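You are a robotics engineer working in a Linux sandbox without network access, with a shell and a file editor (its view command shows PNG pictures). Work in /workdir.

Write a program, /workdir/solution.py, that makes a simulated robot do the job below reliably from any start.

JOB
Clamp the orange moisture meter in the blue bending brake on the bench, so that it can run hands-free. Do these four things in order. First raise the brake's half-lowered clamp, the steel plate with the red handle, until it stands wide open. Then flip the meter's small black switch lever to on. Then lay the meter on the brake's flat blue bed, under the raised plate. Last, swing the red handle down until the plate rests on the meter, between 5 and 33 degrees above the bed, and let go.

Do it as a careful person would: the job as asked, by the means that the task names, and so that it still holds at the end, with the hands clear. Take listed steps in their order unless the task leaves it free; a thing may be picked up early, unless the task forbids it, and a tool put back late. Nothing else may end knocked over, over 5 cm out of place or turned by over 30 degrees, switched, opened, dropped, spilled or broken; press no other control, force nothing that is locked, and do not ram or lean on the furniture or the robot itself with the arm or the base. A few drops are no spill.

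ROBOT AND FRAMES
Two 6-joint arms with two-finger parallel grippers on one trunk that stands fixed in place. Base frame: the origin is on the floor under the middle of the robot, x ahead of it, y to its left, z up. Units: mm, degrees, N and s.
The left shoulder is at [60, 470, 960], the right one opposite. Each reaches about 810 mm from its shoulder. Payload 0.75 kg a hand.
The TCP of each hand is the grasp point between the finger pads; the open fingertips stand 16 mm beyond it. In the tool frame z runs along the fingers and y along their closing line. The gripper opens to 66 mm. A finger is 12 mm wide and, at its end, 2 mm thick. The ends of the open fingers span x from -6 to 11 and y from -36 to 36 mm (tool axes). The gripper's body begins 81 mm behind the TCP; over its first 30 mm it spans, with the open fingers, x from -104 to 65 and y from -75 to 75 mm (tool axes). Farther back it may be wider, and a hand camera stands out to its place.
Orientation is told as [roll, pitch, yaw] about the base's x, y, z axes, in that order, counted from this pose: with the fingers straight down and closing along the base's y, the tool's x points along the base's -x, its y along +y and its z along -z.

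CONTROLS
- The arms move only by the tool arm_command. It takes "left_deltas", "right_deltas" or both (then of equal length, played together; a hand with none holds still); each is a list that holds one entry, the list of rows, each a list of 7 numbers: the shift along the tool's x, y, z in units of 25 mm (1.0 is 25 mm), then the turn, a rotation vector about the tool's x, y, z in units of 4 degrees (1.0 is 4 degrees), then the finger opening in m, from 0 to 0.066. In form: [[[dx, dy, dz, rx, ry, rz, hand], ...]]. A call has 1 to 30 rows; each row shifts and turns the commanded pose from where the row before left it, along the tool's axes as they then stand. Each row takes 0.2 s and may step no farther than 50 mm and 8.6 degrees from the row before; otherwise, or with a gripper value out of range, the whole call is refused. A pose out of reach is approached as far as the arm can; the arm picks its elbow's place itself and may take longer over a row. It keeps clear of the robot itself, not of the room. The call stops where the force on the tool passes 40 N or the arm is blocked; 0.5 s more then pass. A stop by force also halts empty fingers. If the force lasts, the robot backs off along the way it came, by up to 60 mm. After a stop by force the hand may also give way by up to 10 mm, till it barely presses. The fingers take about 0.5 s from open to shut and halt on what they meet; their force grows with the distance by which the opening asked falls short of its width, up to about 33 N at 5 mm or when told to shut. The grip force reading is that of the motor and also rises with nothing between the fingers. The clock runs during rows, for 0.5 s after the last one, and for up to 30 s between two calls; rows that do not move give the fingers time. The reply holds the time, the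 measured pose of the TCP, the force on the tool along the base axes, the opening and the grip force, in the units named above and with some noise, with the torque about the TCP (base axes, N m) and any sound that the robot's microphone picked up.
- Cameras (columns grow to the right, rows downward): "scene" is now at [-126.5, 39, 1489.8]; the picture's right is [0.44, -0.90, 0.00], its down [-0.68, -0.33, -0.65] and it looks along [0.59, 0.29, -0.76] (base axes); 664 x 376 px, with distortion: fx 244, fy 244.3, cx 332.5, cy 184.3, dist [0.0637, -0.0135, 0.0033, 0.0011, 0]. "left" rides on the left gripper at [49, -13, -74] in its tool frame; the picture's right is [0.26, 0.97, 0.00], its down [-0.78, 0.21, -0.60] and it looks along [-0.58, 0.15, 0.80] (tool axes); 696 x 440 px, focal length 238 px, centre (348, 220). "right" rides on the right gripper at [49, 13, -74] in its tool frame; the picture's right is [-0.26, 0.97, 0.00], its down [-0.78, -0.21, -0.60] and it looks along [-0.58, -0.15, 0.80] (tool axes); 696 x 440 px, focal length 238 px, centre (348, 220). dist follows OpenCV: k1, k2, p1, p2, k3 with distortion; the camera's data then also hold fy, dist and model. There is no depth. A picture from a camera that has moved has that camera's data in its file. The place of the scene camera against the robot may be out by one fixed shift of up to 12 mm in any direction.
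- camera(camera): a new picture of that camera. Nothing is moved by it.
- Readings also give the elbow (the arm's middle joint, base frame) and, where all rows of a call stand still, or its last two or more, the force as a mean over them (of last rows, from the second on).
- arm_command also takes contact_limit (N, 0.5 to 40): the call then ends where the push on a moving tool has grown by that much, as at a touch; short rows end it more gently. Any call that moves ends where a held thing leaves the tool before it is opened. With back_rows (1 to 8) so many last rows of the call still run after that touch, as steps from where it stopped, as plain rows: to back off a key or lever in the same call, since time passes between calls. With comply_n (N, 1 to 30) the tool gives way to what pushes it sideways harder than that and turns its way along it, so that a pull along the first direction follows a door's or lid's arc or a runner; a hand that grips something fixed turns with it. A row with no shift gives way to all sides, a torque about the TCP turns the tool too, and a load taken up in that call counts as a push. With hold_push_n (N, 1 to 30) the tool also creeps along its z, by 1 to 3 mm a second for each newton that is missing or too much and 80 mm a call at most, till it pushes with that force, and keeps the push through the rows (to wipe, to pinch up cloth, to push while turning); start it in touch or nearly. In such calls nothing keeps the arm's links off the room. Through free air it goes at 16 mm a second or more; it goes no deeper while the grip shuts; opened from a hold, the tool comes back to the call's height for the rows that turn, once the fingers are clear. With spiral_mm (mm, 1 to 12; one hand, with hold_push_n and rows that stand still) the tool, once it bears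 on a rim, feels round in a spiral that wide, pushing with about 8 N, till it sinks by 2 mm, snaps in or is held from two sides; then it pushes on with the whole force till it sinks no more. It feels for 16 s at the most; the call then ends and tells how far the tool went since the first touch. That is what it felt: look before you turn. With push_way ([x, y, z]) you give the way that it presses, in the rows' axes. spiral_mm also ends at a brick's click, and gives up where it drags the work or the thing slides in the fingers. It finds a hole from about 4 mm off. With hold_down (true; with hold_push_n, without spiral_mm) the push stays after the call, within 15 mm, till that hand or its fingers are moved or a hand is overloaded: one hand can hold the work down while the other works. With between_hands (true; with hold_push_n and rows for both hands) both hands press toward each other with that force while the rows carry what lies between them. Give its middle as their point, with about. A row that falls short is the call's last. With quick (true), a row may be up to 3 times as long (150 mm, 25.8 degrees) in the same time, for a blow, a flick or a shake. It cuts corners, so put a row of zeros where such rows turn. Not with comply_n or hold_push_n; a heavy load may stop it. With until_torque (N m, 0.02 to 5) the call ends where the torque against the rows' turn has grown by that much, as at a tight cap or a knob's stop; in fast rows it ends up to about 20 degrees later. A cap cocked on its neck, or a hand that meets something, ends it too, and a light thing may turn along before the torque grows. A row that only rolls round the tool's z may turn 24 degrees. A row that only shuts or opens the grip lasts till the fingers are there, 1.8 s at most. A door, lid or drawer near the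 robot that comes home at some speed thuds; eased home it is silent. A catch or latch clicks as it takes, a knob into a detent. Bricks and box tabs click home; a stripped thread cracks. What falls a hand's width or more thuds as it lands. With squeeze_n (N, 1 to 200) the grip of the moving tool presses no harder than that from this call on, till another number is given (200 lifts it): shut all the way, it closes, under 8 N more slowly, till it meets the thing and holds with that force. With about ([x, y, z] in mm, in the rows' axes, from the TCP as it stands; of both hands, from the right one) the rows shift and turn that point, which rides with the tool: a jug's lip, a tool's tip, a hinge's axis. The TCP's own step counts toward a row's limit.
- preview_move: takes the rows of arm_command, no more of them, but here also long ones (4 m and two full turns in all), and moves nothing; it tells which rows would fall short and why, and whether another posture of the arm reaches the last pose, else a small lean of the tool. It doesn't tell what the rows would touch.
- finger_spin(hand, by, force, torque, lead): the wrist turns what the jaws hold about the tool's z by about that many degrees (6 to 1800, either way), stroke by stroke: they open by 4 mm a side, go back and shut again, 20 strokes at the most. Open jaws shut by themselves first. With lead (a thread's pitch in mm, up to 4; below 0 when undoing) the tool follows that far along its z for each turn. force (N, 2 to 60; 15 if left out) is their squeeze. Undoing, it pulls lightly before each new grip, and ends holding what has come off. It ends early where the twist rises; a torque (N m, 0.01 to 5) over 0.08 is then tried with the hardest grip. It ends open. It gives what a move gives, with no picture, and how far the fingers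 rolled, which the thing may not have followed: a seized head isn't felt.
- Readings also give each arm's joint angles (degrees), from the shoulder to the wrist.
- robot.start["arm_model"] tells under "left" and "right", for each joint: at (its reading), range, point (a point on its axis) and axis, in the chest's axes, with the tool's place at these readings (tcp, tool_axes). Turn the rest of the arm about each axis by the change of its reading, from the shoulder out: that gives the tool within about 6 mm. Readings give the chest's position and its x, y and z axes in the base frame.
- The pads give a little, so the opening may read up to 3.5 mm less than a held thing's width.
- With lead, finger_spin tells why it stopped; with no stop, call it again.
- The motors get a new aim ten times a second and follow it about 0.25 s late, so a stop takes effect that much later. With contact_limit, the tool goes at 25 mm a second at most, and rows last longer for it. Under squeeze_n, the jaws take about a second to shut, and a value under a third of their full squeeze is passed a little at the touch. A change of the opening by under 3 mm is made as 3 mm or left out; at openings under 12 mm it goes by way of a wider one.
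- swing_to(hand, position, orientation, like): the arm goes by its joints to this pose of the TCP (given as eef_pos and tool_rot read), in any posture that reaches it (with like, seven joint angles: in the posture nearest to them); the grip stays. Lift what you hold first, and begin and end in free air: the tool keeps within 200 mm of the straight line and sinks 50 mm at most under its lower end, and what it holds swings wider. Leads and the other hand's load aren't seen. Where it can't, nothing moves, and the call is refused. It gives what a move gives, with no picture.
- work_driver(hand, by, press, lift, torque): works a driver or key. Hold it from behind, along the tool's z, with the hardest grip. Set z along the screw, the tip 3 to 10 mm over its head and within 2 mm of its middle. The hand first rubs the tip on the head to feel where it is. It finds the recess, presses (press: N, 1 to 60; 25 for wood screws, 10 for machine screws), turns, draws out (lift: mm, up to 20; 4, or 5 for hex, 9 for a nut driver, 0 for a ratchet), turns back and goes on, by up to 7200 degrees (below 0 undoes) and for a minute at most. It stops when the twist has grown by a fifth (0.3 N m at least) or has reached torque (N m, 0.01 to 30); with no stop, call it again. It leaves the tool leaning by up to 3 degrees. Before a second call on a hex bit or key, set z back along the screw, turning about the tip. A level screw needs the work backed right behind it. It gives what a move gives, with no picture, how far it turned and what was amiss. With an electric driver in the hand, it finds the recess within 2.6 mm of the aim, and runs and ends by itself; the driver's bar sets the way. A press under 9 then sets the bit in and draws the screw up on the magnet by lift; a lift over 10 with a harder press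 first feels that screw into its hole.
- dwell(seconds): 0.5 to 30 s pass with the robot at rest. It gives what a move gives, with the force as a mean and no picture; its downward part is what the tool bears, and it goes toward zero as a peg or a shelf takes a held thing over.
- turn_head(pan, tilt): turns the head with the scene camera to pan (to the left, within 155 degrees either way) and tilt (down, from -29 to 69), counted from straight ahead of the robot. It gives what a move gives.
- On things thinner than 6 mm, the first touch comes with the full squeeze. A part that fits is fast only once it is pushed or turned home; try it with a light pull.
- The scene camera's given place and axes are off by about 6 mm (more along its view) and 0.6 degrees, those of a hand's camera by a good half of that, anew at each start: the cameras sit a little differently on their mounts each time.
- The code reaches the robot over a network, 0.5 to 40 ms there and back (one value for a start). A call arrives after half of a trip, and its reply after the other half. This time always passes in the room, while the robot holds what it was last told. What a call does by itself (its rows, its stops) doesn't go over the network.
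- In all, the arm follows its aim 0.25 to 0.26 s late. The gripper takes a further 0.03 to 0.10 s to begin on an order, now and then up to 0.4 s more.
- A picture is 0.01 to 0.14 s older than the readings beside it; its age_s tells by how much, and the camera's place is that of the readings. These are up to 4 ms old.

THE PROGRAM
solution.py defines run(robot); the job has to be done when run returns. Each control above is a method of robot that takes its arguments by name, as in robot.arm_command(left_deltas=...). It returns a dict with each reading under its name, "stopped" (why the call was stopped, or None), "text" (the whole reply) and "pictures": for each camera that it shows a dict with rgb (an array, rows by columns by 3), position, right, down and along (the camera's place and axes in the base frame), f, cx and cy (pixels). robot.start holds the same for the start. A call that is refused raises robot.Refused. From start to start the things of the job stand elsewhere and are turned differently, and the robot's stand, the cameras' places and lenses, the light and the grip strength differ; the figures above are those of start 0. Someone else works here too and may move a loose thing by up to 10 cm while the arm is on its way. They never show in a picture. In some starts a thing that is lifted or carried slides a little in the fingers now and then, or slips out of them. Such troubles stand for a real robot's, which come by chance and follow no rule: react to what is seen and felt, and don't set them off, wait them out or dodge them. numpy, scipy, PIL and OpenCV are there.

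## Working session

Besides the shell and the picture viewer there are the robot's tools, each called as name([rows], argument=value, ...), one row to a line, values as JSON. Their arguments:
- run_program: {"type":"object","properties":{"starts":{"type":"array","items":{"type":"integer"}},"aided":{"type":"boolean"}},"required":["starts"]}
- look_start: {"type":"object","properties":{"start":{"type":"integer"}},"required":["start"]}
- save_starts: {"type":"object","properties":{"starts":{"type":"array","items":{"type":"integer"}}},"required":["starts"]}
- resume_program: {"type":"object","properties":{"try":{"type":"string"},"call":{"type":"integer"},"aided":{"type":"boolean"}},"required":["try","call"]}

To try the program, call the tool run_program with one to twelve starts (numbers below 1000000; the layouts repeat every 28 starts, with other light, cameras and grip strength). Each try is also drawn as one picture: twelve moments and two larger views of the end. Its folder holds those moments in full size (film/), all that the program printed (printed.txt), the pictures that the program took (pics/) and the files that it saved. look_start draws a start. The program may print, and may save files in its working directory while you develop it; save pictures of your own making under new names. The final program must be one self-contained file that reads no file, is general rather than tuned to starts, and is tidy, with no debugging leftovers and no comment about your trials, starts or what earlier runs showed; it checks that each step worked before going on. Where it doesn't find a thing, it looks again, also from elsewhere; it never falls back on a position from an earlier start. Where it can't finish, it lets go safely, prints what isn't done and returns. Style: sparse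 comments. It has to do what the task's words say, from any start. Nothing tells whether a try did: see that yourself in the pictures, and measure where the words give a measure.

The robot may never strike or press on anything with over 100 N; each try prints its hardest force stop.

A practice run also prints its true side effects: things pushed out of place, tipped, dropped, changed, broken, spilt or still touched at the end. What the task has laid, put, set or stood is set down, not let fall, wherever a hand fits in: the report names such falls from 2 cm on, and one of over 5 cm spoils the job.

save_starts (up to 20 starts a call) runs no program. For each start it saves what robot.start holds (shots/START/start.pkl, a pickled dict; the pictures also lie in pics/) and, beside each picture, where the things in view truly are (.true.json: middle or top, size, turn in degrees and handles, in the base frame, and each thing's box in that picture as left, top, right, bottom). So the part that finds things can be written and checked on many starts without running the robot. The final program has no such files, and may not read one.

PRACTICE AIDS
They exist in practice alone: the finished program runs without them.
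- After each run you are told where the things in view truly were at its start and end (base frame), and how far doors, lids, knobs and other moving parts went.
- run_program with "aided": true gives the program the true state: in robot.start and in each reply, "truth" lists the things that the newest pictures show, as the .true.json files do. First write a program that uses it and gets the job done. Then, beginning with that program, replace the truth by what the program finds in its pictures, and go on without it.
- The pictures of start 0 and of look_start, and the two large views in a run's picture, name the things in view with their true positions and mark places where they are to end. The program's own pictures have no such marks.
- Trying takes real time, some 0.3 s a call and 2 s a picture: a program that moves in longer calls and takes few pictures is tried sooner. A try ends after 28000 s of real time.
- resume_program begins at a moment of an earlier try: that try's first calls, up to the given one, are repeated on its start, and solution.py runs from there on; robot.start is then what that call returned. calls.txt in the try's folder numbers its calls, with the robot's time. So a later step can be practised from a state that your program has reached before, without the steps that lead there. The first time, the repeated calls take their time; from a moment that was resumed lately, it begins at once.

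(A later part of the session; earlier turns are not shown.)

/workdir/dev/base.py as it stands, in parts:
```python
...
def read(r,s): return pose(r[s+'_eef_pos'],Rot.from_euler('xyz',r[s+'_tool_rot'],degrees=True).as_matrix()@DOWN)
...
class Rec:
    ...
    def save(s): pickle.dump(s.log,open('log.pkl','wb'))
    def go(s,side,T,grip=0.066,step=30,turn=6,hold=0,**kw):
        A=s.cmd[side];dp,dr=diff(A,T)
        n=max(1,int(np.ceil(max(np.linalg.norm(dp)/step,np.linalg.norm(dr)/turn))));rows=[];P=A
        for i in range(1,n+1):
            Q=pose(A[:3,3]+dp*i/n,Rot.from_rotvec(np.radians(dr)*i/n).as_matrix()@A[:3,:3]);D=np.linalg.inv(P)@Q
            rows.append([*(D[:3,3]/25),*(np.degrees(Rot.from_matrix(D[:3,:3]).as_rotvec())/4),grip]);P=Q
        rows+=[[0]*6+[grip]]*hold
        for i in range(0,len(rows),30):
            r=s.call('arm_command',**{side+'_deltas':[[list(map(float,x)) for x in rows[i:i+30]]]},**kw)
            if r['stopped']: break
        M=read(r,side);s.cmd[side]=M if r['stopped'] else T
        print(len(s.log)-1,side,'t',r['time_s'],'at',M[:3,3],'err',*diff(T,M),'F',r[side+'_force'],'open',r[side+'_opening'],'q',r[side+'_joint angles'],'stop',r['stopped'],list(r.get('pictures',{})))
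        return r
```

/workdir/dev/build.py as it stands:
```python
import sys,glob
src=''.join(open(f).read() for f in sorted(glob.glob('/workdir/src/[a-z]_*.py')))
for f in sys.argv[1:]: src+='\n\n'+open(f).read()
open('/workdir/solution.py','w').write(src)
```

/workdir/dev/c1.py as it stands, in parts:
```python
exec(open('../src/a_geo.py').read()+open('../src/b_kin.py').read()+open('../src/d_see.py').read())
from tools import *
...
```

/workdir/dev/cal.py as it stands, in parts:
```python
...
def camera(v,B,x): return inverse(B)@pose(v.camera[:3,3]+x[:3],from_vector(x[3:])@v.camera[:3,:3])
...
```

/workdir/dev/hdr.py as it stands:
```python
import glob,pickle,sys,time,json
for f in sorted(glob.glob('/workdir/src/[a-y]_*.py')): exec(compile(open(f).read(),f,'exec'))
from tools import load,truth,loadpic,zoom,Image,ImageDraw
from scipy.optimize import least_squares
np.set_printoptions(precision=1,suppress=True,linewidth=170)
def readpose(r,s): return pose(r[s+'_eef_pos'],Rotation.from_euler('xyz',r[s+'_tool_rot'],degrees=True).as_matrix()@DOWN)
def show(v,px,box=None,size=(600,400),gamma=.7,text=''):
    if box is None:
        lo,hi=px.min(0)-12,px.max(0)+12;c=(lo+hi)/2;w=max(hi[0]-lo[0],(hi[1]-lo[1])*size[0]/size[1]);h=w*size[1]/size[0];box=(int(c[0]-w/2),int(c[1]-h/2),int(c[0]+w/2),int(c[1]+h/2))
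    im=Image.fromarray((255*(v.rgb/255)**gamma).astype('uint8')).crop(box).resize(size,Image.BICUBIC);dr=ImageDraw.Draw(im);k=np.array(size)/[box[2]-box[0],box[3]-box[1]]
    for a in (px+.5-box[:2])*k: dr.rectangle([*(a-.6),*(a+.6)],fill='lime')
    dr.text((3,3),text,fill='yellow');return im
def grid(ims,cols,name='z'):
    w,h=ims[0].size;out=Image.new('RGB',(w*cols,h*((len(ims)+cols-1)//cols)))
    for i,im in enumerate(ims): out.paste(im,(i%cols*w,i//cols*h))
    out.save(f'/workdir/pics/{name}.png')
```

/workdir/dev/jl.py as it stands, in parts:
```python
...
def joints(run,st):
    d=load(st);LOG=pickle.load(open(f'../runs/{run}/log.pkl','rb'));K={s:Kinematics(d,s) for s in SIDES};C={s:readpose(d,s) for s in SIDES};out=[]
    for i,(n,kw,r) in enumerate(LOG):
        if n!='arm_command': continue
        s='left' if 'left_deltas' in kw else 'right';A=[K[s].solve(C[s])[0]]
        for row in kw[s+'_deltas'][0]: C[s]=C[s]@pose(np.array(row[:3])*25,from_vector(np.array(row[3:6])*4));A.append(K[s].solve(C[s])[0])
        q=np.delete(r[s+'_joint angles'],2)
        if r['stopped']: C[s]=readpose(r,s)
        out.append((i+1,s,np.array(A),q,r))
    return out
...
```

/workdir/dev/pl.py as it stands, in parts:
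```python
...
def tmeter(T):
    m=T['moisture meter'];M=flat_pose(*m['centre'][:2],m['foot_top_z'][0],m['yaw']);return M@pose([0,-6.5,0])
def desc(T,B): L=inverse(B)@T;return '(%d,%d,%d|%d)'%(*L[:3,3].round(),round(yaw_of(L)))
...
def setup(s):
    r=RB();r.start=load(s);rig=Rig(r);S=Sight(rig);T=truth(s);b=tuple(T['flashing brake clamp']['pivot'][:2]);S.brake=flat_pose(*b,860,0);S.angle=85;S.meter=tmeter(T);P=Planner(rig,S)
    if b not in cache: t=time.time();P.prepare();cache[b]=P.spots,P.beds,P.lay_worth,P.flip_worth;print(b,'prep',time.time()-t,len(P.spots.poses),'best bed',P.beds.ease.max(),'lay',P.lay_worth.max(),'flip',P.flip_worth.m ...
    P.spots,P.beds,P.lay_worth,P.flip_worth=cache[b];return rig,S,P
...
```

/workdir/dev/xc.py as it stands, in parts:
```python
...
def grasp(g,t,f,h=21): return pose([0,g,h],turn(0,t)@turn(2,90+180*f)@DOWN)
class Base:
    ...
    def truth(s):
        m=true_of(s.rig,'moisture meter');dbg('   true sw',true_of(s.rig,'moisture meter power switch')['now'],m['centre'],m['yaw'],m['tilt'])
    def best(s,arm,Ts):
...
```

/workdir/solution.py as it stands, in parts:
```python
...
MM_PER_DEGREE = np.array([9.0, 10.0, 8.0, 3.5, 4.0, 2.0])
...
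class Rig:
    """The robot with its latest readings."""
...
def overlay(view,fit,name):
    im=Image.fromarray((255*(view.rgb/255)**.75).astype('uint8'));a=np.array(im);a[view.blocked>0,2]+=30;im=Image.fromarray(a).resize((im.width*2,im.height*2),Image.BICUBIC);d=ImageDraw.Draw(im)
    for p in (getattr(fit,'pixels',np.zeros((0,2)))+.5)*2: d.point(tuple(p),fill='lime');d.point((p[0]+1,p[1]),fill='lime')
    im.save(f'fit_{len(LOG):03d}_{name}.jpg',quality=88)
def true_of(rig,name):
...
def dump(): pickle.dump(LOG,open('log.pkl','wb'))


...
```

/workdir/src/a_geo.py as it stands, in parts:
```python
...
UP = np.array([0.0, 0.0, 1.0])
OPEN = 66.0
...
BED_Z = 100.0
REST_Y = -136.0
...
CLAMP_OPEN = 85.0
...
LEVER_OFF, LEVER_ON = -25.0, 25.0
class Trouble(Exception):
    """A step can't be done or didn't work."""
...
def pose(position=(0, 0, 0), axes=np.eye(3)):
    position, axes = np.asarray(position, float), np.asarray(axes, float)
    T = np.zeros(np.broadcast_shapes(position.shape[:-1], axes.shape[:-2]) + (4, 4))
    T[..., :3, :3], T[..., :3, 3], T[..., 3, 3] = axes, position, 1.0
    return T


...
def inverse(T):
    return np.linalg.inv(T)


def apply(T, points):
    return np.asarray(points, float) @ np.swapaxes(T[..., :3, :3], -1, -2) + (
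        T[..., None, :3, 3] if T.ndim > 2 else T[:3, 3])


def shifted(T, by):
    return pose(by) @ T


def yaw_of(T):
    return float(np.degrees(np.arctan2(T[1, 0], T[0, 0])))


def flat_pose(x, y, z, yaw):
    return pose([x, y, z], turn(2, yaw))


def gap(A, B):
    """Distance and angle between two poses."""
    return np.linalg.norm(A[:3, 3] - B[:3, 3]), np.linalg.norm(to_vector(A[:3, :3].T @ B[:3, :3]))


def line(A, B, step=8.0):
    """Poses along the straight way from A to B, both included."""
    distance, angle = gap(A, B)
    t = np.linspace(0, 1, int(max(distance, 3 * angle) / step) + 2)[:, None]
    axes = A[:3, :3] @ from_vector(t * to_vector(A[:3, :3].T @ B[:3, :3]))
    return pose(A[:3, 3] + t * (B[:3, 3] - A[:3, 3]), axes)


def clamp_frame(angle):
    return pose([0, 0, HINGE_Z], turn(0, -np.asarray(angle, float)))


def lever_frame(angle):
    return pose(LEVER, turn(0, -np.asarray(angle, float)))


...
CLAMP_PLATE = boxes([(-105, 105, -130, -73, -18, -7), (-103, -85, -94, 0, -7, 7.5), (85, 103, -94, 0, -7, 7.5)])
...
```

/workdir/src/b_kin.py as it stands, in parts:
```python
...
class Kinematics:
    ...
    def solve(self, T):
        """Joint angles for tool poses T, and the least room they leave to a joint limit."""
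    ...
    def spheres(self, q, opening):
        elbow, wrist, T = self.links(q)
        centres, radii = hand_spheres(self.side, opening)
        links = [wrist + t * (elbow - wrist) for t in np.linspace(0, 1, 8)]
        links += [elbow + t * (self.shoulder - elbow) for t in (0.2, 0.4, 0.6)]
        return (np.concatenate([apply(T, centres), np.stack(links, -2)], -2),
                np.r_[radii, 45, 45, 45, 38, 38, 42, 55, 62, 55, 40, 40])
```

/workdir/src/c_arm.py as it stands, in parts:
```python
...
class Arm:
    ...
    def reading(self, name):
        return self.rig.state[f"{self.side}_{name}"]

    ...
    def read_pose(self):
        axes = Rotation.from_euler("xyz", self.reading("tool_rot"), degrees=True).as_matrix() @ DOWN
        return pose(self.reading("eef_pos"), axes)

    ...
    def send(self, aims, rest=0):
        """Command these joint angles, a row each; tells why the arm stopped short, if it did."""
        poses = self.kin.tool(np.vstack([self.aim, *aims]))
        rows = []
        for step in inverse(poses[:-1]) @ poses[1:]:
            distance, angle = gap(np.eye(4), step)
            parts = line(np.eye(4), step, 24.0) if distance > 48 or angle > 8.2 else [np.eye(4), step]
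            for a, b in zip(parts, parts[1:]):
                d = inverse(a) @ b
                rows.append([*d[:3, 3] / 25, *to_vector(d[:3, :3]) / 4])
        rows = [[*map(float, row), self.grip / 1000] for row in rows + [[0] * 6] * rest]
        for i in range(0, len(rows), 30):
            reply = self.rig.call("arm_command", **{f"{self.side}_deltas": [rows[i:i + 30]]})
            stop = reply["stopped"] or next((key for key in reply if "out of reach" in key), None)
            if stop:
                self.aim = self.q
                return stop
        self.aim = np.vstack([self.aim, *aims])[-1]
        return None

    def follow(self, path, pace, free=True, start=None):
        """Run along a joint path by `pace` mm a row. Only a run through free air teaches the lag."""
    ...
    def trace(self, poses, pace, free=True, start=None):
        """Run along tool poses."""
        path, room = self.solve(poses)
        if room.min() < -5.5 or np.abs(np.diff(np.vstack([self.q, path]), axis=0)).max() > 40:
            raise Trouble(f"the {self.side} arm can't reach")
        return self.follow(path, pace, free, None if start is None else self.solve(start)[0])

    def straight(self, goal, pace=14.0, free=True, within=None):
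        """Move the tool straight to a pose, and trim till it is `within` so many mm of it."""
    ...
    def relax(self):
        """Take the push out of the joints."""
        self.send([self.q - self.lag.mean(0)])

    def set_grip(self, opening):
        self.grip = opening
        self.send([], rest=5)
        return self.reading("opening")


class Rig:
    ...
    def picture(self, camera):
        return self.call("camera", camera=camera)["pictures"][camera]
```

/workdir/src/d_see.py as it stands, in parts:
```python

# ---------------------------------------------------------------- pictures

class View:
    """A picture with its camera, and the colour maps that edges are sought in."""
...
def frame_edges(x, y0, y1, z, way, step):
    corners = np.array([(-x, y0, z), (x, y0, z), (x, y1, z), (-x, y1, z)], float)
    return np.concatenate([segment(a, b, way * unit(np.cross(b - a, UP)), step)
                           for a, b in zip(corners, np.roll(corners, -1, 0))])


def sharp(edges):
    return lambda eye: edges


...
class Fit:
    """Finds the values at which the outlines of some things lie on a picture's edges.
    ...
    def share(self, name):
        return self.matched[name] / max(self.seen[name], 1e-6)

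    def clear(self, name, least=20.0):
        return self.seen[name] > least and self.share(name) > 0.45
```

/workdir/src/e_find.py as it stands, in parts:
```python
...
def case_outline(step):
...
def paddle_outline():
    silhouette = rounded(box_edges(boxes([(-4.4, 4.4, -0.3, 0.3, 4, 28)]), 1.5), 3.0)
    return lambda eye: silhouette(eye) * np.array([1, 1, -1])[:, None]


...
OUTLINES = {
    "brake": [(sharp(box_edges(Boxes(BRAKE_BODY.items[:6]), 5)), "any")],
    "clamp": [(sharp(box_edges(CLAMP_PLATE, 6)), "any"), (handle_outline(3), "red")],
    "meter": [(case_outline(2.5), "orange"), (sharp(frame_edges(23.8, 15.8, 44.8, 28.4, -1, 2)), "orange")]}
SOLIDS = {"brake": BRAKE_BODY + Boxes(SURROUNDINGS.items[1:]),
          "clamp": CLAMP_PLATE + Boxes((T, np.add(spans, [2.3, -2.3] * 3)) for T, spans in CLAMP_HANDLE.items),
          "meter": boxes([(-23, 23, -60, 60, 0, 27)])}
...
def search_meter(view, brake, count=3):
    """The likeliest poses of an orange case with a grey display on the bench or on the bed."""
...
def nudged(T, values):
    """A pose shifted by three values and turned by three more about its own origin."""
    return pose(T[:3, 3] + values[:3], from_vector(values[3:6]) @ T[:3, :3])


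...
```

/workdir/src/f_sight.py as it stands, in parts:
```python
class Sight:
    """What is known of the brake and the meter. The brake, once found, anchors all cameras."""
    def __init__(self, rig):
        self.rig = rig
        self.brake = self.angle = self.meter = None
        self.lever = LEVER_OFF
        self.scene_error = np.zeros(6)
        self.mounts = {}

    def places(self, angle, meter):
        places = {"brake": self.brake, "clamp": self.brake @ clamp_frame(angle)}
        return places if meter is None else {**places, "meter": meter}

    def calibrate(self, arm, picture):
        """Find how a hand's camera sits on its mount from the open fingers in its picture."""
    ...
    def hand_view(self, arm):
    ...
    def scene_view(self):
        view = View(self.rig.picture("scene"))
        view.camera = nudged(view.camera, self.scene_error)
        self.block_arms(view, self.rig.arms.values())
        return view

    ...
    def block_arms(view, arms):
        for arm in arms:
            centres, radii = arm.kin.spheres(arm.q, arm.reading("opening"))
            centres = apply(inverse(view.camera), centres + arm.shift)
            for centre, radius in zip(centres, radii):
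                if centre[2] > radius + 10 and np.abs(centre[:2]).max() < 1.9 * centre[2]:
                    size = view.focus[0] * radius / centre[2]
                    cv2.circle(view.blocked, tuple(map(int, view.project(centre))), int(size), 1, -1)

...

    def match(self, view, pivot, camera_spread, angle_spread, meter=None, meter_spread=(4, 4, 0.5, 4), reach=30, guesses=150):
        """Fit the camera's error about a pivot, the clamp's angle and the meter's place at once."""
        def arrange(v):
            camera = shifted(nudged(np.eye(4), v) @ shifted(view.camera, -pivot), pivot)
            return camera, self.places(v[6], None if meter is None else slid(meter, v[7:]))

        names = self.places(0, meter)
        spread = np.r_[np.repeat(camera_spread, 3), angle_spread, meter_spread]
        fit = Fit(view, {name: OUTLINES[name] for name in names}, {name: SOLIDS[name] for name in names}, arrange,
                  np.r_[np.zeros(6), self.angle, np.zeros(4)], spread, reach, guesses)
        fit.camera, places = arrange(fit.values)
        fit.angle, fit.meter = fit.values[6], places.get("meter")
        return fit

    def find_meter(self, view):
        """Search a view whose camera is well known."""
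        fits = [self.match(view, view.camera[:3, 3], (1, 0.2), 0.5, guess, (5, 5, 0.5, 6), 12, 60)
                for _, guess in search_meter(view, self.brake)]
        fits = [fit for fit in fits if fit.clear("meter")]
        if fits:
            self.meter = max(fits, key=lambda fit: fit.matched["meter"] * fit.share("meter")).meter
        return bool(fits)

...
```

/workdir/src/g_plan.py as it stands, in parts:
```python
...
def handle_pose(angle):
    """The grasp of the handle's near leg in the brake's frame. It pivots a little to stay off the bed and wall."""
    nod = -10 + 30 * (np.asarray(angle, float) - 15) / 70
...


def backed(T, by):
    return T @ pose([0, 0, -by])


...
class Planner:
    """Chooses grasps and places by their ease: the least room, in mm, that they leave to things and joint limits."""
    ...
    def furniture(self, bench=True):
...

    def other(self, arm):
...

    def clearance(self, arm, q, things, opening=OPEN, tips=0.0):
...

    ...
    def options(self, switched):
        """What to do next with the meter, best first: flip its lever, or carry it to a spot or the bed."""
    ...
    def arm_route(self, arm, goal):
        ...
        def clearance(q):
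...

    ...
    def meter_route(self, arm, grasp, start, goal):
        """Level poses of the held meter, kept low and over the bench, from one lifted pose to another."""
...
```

```bash
cd /workdir; python3 - <<'EOF'
s=open('src/e_find.py').read()
s=s.replace('''    "meter": [(case_outline(2.5), "orange"), (sharp(frame_edges(23.8, 15.8, 44.8, 28.4, -1, 2)), "orange")]}''','''    "meter": [(case_outline(2.5), "orange")],
    "display": [(sharp(frame_edges(23.8, 15.8, 44.8, 28.4, -1, 2)), "orange")]}''')
open('src/e_find.py','w').write(s)
s=open('src/f_sight.py').read()
s=s.replace('''        return places if meter is None else {**places, "meter": meter}''','''        return places if meter is None else {**places, "meter": meter, "display": meter}''')
s=s.replace("        self.lever = LEVER_OFF\n","        self.lever = LEVER_OFF\n        self.looked_from = {}\n")
s=s.replace('''            centres, radii = arm.kin.spheres(arm.q, arm.reading("opening"))
            centres = apply(inverse(view.camera), centres + arm.shift)
''','''            centres, radii = arm.spheres(arm.q, arm.reading("opening"))
            centres = apply(inverse(view.camera), centres)
''')
i=s.index("    def match(")
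s=s[:i]+'''    def match(self, view, pivot, camera_spread, angle_spread, meter, meter_spread, held=False, reach=30, guesses=200):
        """Fit the camera's error about a pivot, the clamp's angle and the meter's pose at once."""
        centre = apply(inverse(meter), pivot) if held else np.zeros(3)

        def arrange(v):
            error = nudged(pose(pivot), v) @ pose(-pivot)
            moved = None if meter is None else meter @ nudged(pose(centre), v[7:]) @ pose(-centre)
            return error @ view.camera, self.places(v[6], error @ moved if held else moved)

        names = self.places(0, meter)
        fit = Fit(view, {name: OUTLINES[name] for name in names}, {name: SOLIDS[name] for name in names if name in SOLIDS},
                  arrange, np.r_[np.zeros(6), self.angle, np.zeros(6)],
                  np.r_[np.repeat(camera_spread, 3), angle_spread, meter_spread], reach, guesses)
        fit.camera, places = arrange(fit.values)
        fit.angle, fit.meter = fit.values[6], places.get("meter")
        fit.meter_clear = meter is not None and fit.clear("meter", 12, 0.4) and fit.clear("display", 5, 0.5)
        return fit

    def search(self, view, camera_spread=(1, 0.2)):
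        """The best fit among the places where a view seems to show the meter, or None."""
        fits = [self.match(view, view.camera[:3, 3], camera_spread, 0.5, guess, (5, 5, 0.3, 0.1, 0.1, 6), reach=16, guesses=100)
                for _, guess in search_meter(view, self.brake)]
        return max((fit for fit in fits if fit.meter_clear), default=None,
                   key=lambda fit: (fit.matched["meter"] + fit.matched["display"]) * fit.share("display"))

    def lay_flat(self, meter):
        """A lying meter's pose, put level on the bed or the bench."""
        level = BED_Z if meter[2, 3] - self.brake[2, 3] > BED_Z / 2 else 0.0
        return flat_pose(*meter[:2, 3], self.brake[2, 3] + level, yaw_of(meter))

    def survey(self, view):
        """Update the clamp and the meter from a view of the scene camera; tells whether it shows the meter."""
        fit = self.match(view, view.camera[:3, 3], (3, 0.5), 3, None, np.ones(6), reach=12)
        if fit.clear("brake"):
            view.camera = fit.camera
        if fit.clear("clamp"):
            self.angle = fit.angle
        fit = self.search(view)
        if fit:
            self.meter = self.lay_flat(fit.meter)
        return bool(fit)

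    def look(self, arm, held=None, angle_spread=0.3, seek=True):
        """Correct an arm's pose, and what its camera shows, from one picture. held is the meter's pose in the hand."""
        view = self.hand_view(arm)
        travel = np.linalg.norm((arm.q - self.looked_from.get(arm.side, 1e3)) * MM_PER_DEGREE)
        spread = min(2 + 0.02 * travel, 10), min(0.7 + 0.005 * travel, 2.5)
        meter = self.meter if held is None else arm.pose @ held
        freedom = (4, 4, 0.3, 0.1, 0.1, 3) if held is None else (1.5, 4, 3, 4, 1, 1.5)
        for wider in (1, 2.2):
            fit = self.match(view, arm.pose[:3, 3], np.multiply(spread, min(wider, 1.6)), angle_spread, meter,
                             np.multiply(freedom, wider), held is not None, 30 * wider, int(200 * wider ** 2))
            if fit.meter_clear or (fit.clear("brake") and not seek):
                break
        if seek and held is None and not fit.meter_clear:
            if fit.clear("brake"):
                view.camera, spread = fit.camera, (1.5, 0.4)
            fit = self.search(view, spread) or fit
        if fit.clear("brake") or (fit.meter_clear and held is None):
            tool = fit.camera @ inverse(self.mounts[arm.side][1])
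            arm.shift, arm.twist = tool[:3, 3] - arm.read_pose[:3, 3], tool[:3, :3] @ arm.read_pose[:3, :3].T
            self.looked_from[arm.side] = arm.q
        if fit.clear("clamp", 40, 0.35):
            self.angle = fit.angle
        if fit.meter_clear:
            relative = arm.pose @ self.mounts[arm.side][1] @ inverse(fit.camera) @ fit.meter
            self.meter = relative if held is not None else self.lay_flat(relative)
        fit.lever = self.read_lever(view, fit) if fit.meter_clear else None
        return fit

    def read_lever(self, view, fit):
        """The lever's angle where the view shows it clearly, else None."""
        things = {"lever": [(paddle_outline(), "orange")]}
        fits = [Fit(view, things, {}, lambda v: (fit.camera, {"lever": fit.meter @ pose(v[1:]) @ lever_frame(v[0])}),
                    [angle, 0, 0, 0], [5, 0.5, 0.5, 0.5], 9, 20) for angle in (LEVER_OFF, -8, 8, LEVER_ON)]
        best = max(fits, key=lambda fit: fit.share("lever"))
        fit.levers = fits
        return best.values[0] if best.clear("lever", 5, 0.45) else None
'''
open('src/f_sight.py','w').write(s)
s=open('src/d_see.py').read()
s=s.replace('''    def clear(self, name, least=20.0):
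        return self.seen[name] > least and self.share(name) > 0.45''','''    def clear(self, name, length=40.0, share=0.5):
        return self.seen[name] > length and self.share(name) > share''')
open('src/d_see.py','w').write(s)
EOF
cat > src/h_job.py <<'EOF'


# ---------------------------------------------------------------- the job

PARKED = np.array([25.0, -45.0, 110.0, 0.0, 100.0, 0.0])
HANDLE_GAP = 44.0


def hover(tool):
    """The pose before a grasp, with the fingertips just above the case."""
    return shifted(backed(tool, 26), UP * 26 * (1 + tool[2, 2]))


class Job:
    def __init__(self, robot):
        self.rig = Rig(robot)
        self.arms = list(self.rig.arms.values())
        self.sight = Sight(self.rig)
        self.plan = Planner(self.rig, self.sight)
        self.switched = False
        for arm in self.arms:
            self.sight.calibrate(arm, robot.start["pictures"][arm.side])

    # ---- getting about and finding things

    def travel(self, arm, goal):
        """Go through free air to a tool pose or to joint angles."""
        for _ in range(3):
            q = arm.solve(goal)[0] if goal.ndim == 2 else goal
            if not arm.follow(self.plan.arm_route(arm, q), 36.0):
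                return
        raise Trouble(f"the {arm.side} arm is held up on its way")

    def park(self, *busy):
        for arm in self.arms:
            if arm not in busy and np.abs(arm.q - PARKED).max() > 6:
                self.travel(arm, PARKED)

    def find_brake(self):
        if self.sight.find_brake(View(self.rig.robot.start["pictures"]["scene"])):
            return
        for pan, tilt in itertools.product((15, -10, 40, -40), (40, 25)):
            self.rig.call("turn_head", pan=pan, tilt=tilt)
            if self.sight.find_brake(self.sight.scene_view()):
                return
        raise Trouble("the brake is not to be seen")

    def find_meter(self):
        if self.sight.survey(self.sight.scene_view()):
            return
        self.park()
        if self.sight.survey(self.sight.scene_view()):
            return
        raise Trouble("the meter is not to be seen")

    # ---- the clamp

    def swing(self, stop):
        """Take the handle and turn the clamp till it meets what stops it near this angle."""
        sight = self.sight

        def grip(angle):
            return sight.brake @ handle_pose(angle)

        def turned():
            _, y, z = apply(inverse(sight.brake @ clamp_frame(0)), arm.pose[:3, 3])
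            return np.degrees(np.arctan2(z, -y))

        arm = max(self.arms, key=lambda arm: arm.solve(grip(np.linspace(10, 90, 9)))[1].min())
        self.park(arm)
        self.travel(arm, backed(grip(sight.angle), 90))
        for back in (45, 0):
            if not sight.look(arm, angle_spread=2, seek=False).clear("brake"):
                raise Trouble("the hand's camera doesn't show the brake")
            arm.straight(backed(grip(sight.angle), max(back, 28)), within=2.5)
        arm.set_grip(HANDLE_GAP)
        arm.straight(grip(sight.angle), pace=10, within=3)
        if 8 < arm.set_grip(0) < 19:
            offset, way = sight.angle - turned(), np.sign(stop - sight.angle)
            aim = stop if abs(stop - sight.angle) > 4 else sight.angle + 4 * way
            halted = arm.trace(grip(np.linspace(sight.angle, aim, 30)), 8, False)
            while not halted:
                before = turned() + offset
                if way * (aim - before) > 24 or way * (aim - stop) > 26:
                    break
                halted = arm.trace(grip(np.array([aim + 2 * way, aim + 4 * way])), 8, False, grip(aim))
                aim += 4 * way
                if way * (before - stop) > -3 and way * (turned() + offset - before) < 1.5:
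                    break
            sight.angle = np.clip(turned() + offset - 2 * way, 0, CLAMP_OPEN)
            arm.relax()
        arm.set_grip(HANDLE_GAP)
        arm.straight(backed(arm.pose, 60))
        arm.set_grip(OPEN)
        sight.look(arm, angle_spread=5, seek=False)
        self.park()
        sight.survey(sight.scene_view())

    def raise_clamp(self):
        for _ in range(3):
            self.swing(CLAMP_OPEN)
            if self.sight.angle > CLAMP_OPEN - 3:
                return
        raise Trouble("the clamp doesn't stand wide open")

    def resting_angle(self):
        """The angle at which the plate meets the meter's case."""
        top = np.stack(np.meshgrid(np.linspace(-23, 23, 9), np.linspace(-60, 60, 25), [27.5]), -1).reshape(-1, 3)
        angles = np.arange(40, 0, -0.5)
        points = apply(inverse(self.sight.brake @ clamp_frame(angles)) @ self.sight.meter, top)
        return angles[np.argmax(CLAMP_PLATE.distance(points).min(1) < 0.5)]

    def lower_clamp(self):
        for _ in range(3):
            self.swing(self.resting_angle())
            if abs(self.sight.angle - self.resting_angle()) < 3.5:
                return
        raise Trouble("the plate doesn't rest on the meter")

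    # ---- the meter

    def confirm(self, arm, expected):
        """Look at the meter and make sure that it lies about where it was planned for."""
        fit = self.sight.look(arm)
        distance, angle = gap(self.sight.meter, expected)
        if not fit.meter_clear or distance > 14 or angle > 9:
            raise Trouble("the meter isn't where it was")
        return fit

    def take(self, arm, grasp):
        sight, expected = self.sight, self.sight.meter
        self.park(arm)
        self.travel(arm, backed(expected @ grasp, VIEW_BACK))
        self.confirm(arm, expected)
        for _ in range(3):
            arm.straight(hover(sight.meter @ grasp), within=1.5)
            self.confirm(arm, expected)
            if abs((inverse(sight.meter) @ arm.pose)[0, 3]) < 1.8:
                break
        arm.straight(sight.meter @ grasp, pace=7, free=False)
        if gap(arm.pose, sight.meter @ grasp)[0] > 8:
            raise Trouble("the fingers don't get down round the meter")
        arm.straight(sight.meter @ grasp, pace=7, within=2) if gap(arm.pose, sight.meter @ grasp)[0] > 3 else None
        if not 49 < arm.set_grip(0) < 60:
            raise Trouble("the meter isn't in the fingers")
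        sight.look(arm, seek=False)

    def let_go(self, arm):
        arm.set_grip(OPEN)
        tool = arm.pose
        arm.trace(np.concatenate([line(tool, hover(tool))[1:], line(hover(tool), backed(tool, VIEW_BACK))[1:]]), 12)
        return self.sight.look(arm)

    def carry(self, arm, grasp, goal):
        sight = self.sight
        lift = LIFT_BED if goal[2, 3] > sight.brake[2, 3] + 50 else LIFT_BENCH
        path = self.plan.meter_route(arm, grasp, shifted(sight.meter, UP * LIFT_BENCH), shifted(goal, UP * lift))
        if path is None:
            return False
        self.take(arm, grasp)
        held = inverse(arm.pose) @ sight.meter

        def tool(meters):
            """The hand keeps its lean, and rises by as much as the meter hangs down from the level."""
            level = pose(inverse(held)[:3, 3], grasp[:3, :3])
            droop = -apply(level @ held, [(x, y, 0) for x in (-22, 22) for y in (-58, 58)])[:, 2].min()
            return shifted(meters @ level, UP * droop), meters @ level

        for part in [path[:1], *np.array_split(path, len(path) // 12 + 1), path[-1:]]:
            halted = arm.trace(np.concatenate([line(arm.pose, tool(part[0])[0])[1:-1], tool(part)[0]]), 11)
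            if arm.reading("opening") < 45:
                raise Trouble("the meter slipped out of the fingers")
            if sight.look(arm, held).meter_clear:
                held = inverse(arm.pose) @ sight.meter
        arm.straight(shifted(tool(goal)[1], -2 * UP), pace=4, free=False)
        sight.meter = goal
        sight.look(arm, seek=False)
        self.let_go(arm)
        return True

    def flip(self, holder, grasp, push):
        sight, pusher = self.sight, self.plan.other(holder)
        self.take(holder, grasp)
        holder.straight(shifted(holder.pose, -4 * UP), free=False)
        expected = sight.meter
        self.travel(pusher, backed(expected @ STROKE[0] @ push, VIEW_BACK))
        for attempt in range(3):
            self.confirm(pusher, expected)
            pusher.straight(backed(sight.meter @ STROKE[0] @ push, 25), within=2)
            self.confirm(pusher, expected)
            pusher.set_grip(0)
            start, end = sight.meter @ STROKE @ push
            pusher.straight(start, pace=10, within=1.5)
            aim, way = end, sight.meter[:3, 1]
            halted = pusher.straight(aim, pace=5, free=False)
            for _ in range(5):
                before = pusher.pose[:3, 3] @ way
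                if halted or before > end[:3, 3] @ way:
                    break
                halted = pusher.trace(shifted(aim, 4 * way)[None], 5, False, aim)
                aim = shifted(aim, 4 * way)
            pusher.trace(np.concatenate([line(pusher.pose, start)[1:], line(start, backed(start, 50))[1:]]), 12)
            pusher.set_grip(OPEN)
            lever = sight.look(pusher).lever
            if lever is not None and lever > LEVER_ON - 8:
                self.switched = True
                break
        self.park(holder)
        self.let_go(holder)
        return True

    def laid(self):
        x, y, z = (inverse(self.sight.brake) @ self.sight.meter)[:3, 3]
        return z > 50 and abs(x) < 70 and abs(y - REST_Y) < 8

    def work_meter(self, done):
        for _ in range(8):
            if done():
                return
            for action, *arguments in self.plan.options(self.switched):
                if getattr(self, action)(*arguments):
                    break
            else:
                raise Trouble("the meter lies out of reach")


def run(robot):
    job = Job(robot)
    job.find_brake()
    job.find_meter()
    job.raise_clamp()
    job.work_meter(lambda: job.switched)
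    job.work_meter(job.laid)
    job.lower_clamp()
EOF
cat > dev/log.py <<'EOF'
import pickle,traceback,time
from PIL import Image,ImageDraw
np.set_printoptions(precision=1,suppress=True,linewidth=190)
LOG=[];LOOKS=[];LOGF=open('dbg.txt','w')
def dbg(*a): print(len(LOG),*a,file=LOGF,flush=True)
_call=Rig.call
def call(self,name,**kw):
    r=_call(self,name,**kw);LOG.append((name,kw,{k:v for k,v in r.items() if k!='pictures'}))
    if name=='arm_command':
        s='left' if 'left_deltas' in kw else 'right';arm=self.arms[s]
        extra=[f'{k}={v}' for k,v in r.items() if not k.startswith(('left_','right_','chest','head')) and k not in('time_s','text','stopped','truth','pictures','taken')]
        dbg(' ',s[0],'n',len(kw[s+'_deltas'][0]),'t',r['time_s'],'at',arm.pose[:3,3],'F',np.array(r[s+'_force']).round().astype(int),'o',r[s+'_opening'],(r['stopped'] or '')[:110],*extra)
    return r
Rig.call=call
def overlay(view,px,name):
    a=(255*(view.rgb/255)**.75).astype('uint8');a[(view.blocked>0)&(a[...,2]<220),2]+=25;im=Image.fromarray(a);im=im.resize((im.width*2,im.height*2),Image.BICUBIC);d=ImageDraw.Draw(im)
    for p in (px+.5)*2: d.rectangle([*(p-.6),*(p+.6)],fill='lime')
    im.save(f'fit_{len(LOG):03d}_{name}.jpg',quality=85)
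def true_of(name):
    for t in (LOG[-1][2].get('truth') or []):
        if t['name']==name: return t
def desc(T,B): L=inverse(B)@T;return '(%.1f,%.1f,%.1f|%.1f)'%(*L[:3,3],yaw_of(L))
def truth_text():
    m,w,c=(true_of(n) for n in('moisture meter','moisture meter power switch','flashing brake clamp'));o=''
    if c: dbg.piv=np.array(c['pivot'])-[0,0,121];o+=' TRUE a%.1f'%c['now']
    if m and hasattr(dbg,'piv'): o+=' TRUE '+desc(flat_pose(*m['centre'][:2],m['foot_top_z'][0],m['yaw'])@pose([0,-6.5,0]),pose(dbg.piv))+' tilt%s'%m['tilt']
    if w: o+=' TRUE sw%.0f'%(w['now']-25)
    return o
_look=Sight.look
def look(self,arm,held=None,*a,**k):
    t=time.process_time();f=_look(self,arm,held,*a,**k);v=f.view
    overlay(v,np.concatenate([getattr(f,'pixels',np.zeros((0,2)))]+[g.pixels for g in getattr(f,'levers',[]) if f.lever is not None and g.values[0]==f.lever]),arm.side)
    LOOKS.append((len(LOG),arm.side,f.camera,f.meter,f.meter_clear,self.brake,self.angle,np.packbits(v.blocked>0),true_of('moisture meter power switch')))
    rel='' if self.meter is None else inverse(self.meter)@arm.pose
    dbg('LOOK',arm.side[0],'held' if held is not None else '',f.values[:6],' '.join('%s %d/%.2f'%(n[:2],f.seen[n],f.share(n)) for n in f.seen),'a%.1f'%self.angle,'' if self.meter is None else desc(self.meter,self.brake)+' tcp '+str(rel[:3,3])+' t%.0f'%np.degrees(np.arcsin(rel[1,2])),'' if f.meter_clear else 'NOMETER','lever',None if f.lever is None else round(f.lever),truth_text());return f
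Sight.look=look
_survey=Sight.survey
def survey(self,view):
    r=_survey(self,view);dbg('SURVEY',r,'a%.1f'%self.angle,'' if self.meter is None else desc(self.meter,self.brake),truth_text() if LOG else '');return r
Sight.survey=survey
def traced(name):
    fn=getattr(Job,name)
    def w(self,*a,**k):
        dbg('==',name,*[x.side if isinstance(x,Arm) else (desc(x,self.sight.brake) if x[2,3]>500 else 'g%.0f t%.0f c%+d'%(x[1,3],np.degrees(np.arcsin(x[1,2])),np.sign(x[1,0]))) if isinstance(x,np.ndarray) else x for x in a if not callable(x)])
        try: return fn(self,*a,**k)
        except Exception as e: dbg('!!',name,repr(e));raise
    setattr(Job,name,w)
for n in('swing','carry','flip','take','let_go','find_meter'): traced(n)
_run=run
def run(robot):
    try: _run(robot)
    finally: pickle.dump(LOG,open('log.pkl','wb'));pickle.dump(LOOKS,open('looks.pkl','wb'))
EOF
sed -i "s/\[a-y\]_/[a-z]_/" dev/hdr.py; python3 dev/build.py dev/log.py; cd dev; cat > t.py <<'EOF'
exec(open('pl.py').read().split("if __name__")[0])
for s in(0,1,7,14,18):
    rig,S,P=setup(s)
    for arm in P.arms:
        t=time.time();p=P.arm_route(arm,PARKED);print(arm.kin.tool(PARKED)[:3,3],P.clearance(arm,PARKED,P.furniture()),len(p),P.clearance(arm,p,P.furniture())[::3],time.time()-t)
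EOF
python3 t.py
```

```text
(570.0, 235.0) prep 1.0990564823150635 168 best bed 12.604793250188692 lay 12.604793250188692 flip 13.872988190978443
[ 199.1  405.  1147.9] 39.30372619628906 48 [-16.  -12.5  -7.7  -2.2   3.8  10.3  14.8  21.6  10.7   4.    4.   10.9  22.4  28.5  32.   36.2] 0.028524160385131836
[ 199.2 -405.2 1147.8] 131.5010986328125 39 [151.  150.3 149.4 148.5 147.3 146.1 144.6 143.1 141.3 139.5 137.5 135.3 133.1] 0.005822896957397461
(570.0, 185.0) prep 0.970836877822876 168 best bed 14.657621917904308 lay 14.657621917904308 flip 17.11228271361408
[ 199.3  405.3 1148.2] 49.05029296875 48 [30.9 34.9 37.5 40.9 45.2 50.3 54.  51.2 53.6 48.4 40.6 36.8 37.6 40.8 43.2 46.5] 0.030184268951416016
[ 199.3 -404.9 1148.1] 131.7730712890625 39 [151.2 150.5 149.7 148.7 147.6 146.3 144.9 143.3 141.6 139.7 137.7 135.6 133.4] 0.005966663360595703
(620.0, 235.0) prep 0.8152668476104736 168 best bed 8.099716135171503 lay 8.099716135171503 flip 11.599716135171503
[ 199.   405.  1148.1] 89.07467651367188 51 [19.2 21.6 25.4 30.8 37.6 45.8 51.9 40.1 33.6 35.  40.8 51.6 60.9 70.2 76.7 81.  85.7] 0.03414177894592285
[ 199.1 -405.2 1148.1] 131.6849365234375 39 [151.1 150.4 149.6 148.6 147.5 146.2 144.8 143.2 141.5 139.6 137.6 135.5 133.3] 0.0064601898193359375
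(570.0, 285.0) prep 0.8901870250701904 168 best bed 16.817155639273555 lay 16.817155639273555 flip 15.81578940851778
[ 199.2  405.1 1148.1] 41.421112060546875 72 [19.  31.4 46.  53.3 56.1 50.4 45.2 39.  34.8 35.5 40.8 38.  37.5 40.5 39.  38.5 40.1 43.6 46.9 42.  35.4 32.6 33.6 37. ] 0.06535601615905762
[ 199.2 -405.1 1148. ] 131.6849365234375 39 [151.1 150.4 149.6 148.6 147.5 146.2 144.8 143.2 141.5 139.6 137.6 135.5 133.3] 0.006125926971435547
(620.0, 185.0) prep 0.7700870037078857 168 best bed 12.104793250188692 lay 12.104793250188692 flip 14.537621917904309
[ 199.3  405.2 1148. ] 97.65284729003906 39 [53.9 56.4 49.9 43.6 40.1 39.6 41.9 46.7 53.5 61.7 70.9 80.6 90.8] 0.00674128532409668
[ 199.2 -405.  1148. ] 131.701904296875 39 [151.2 150.5 149.7 148.7 147.5 146.3 144.8 143.3 141.5 139.7 137.7 135.6 133.3] 0.005967617034912109
```

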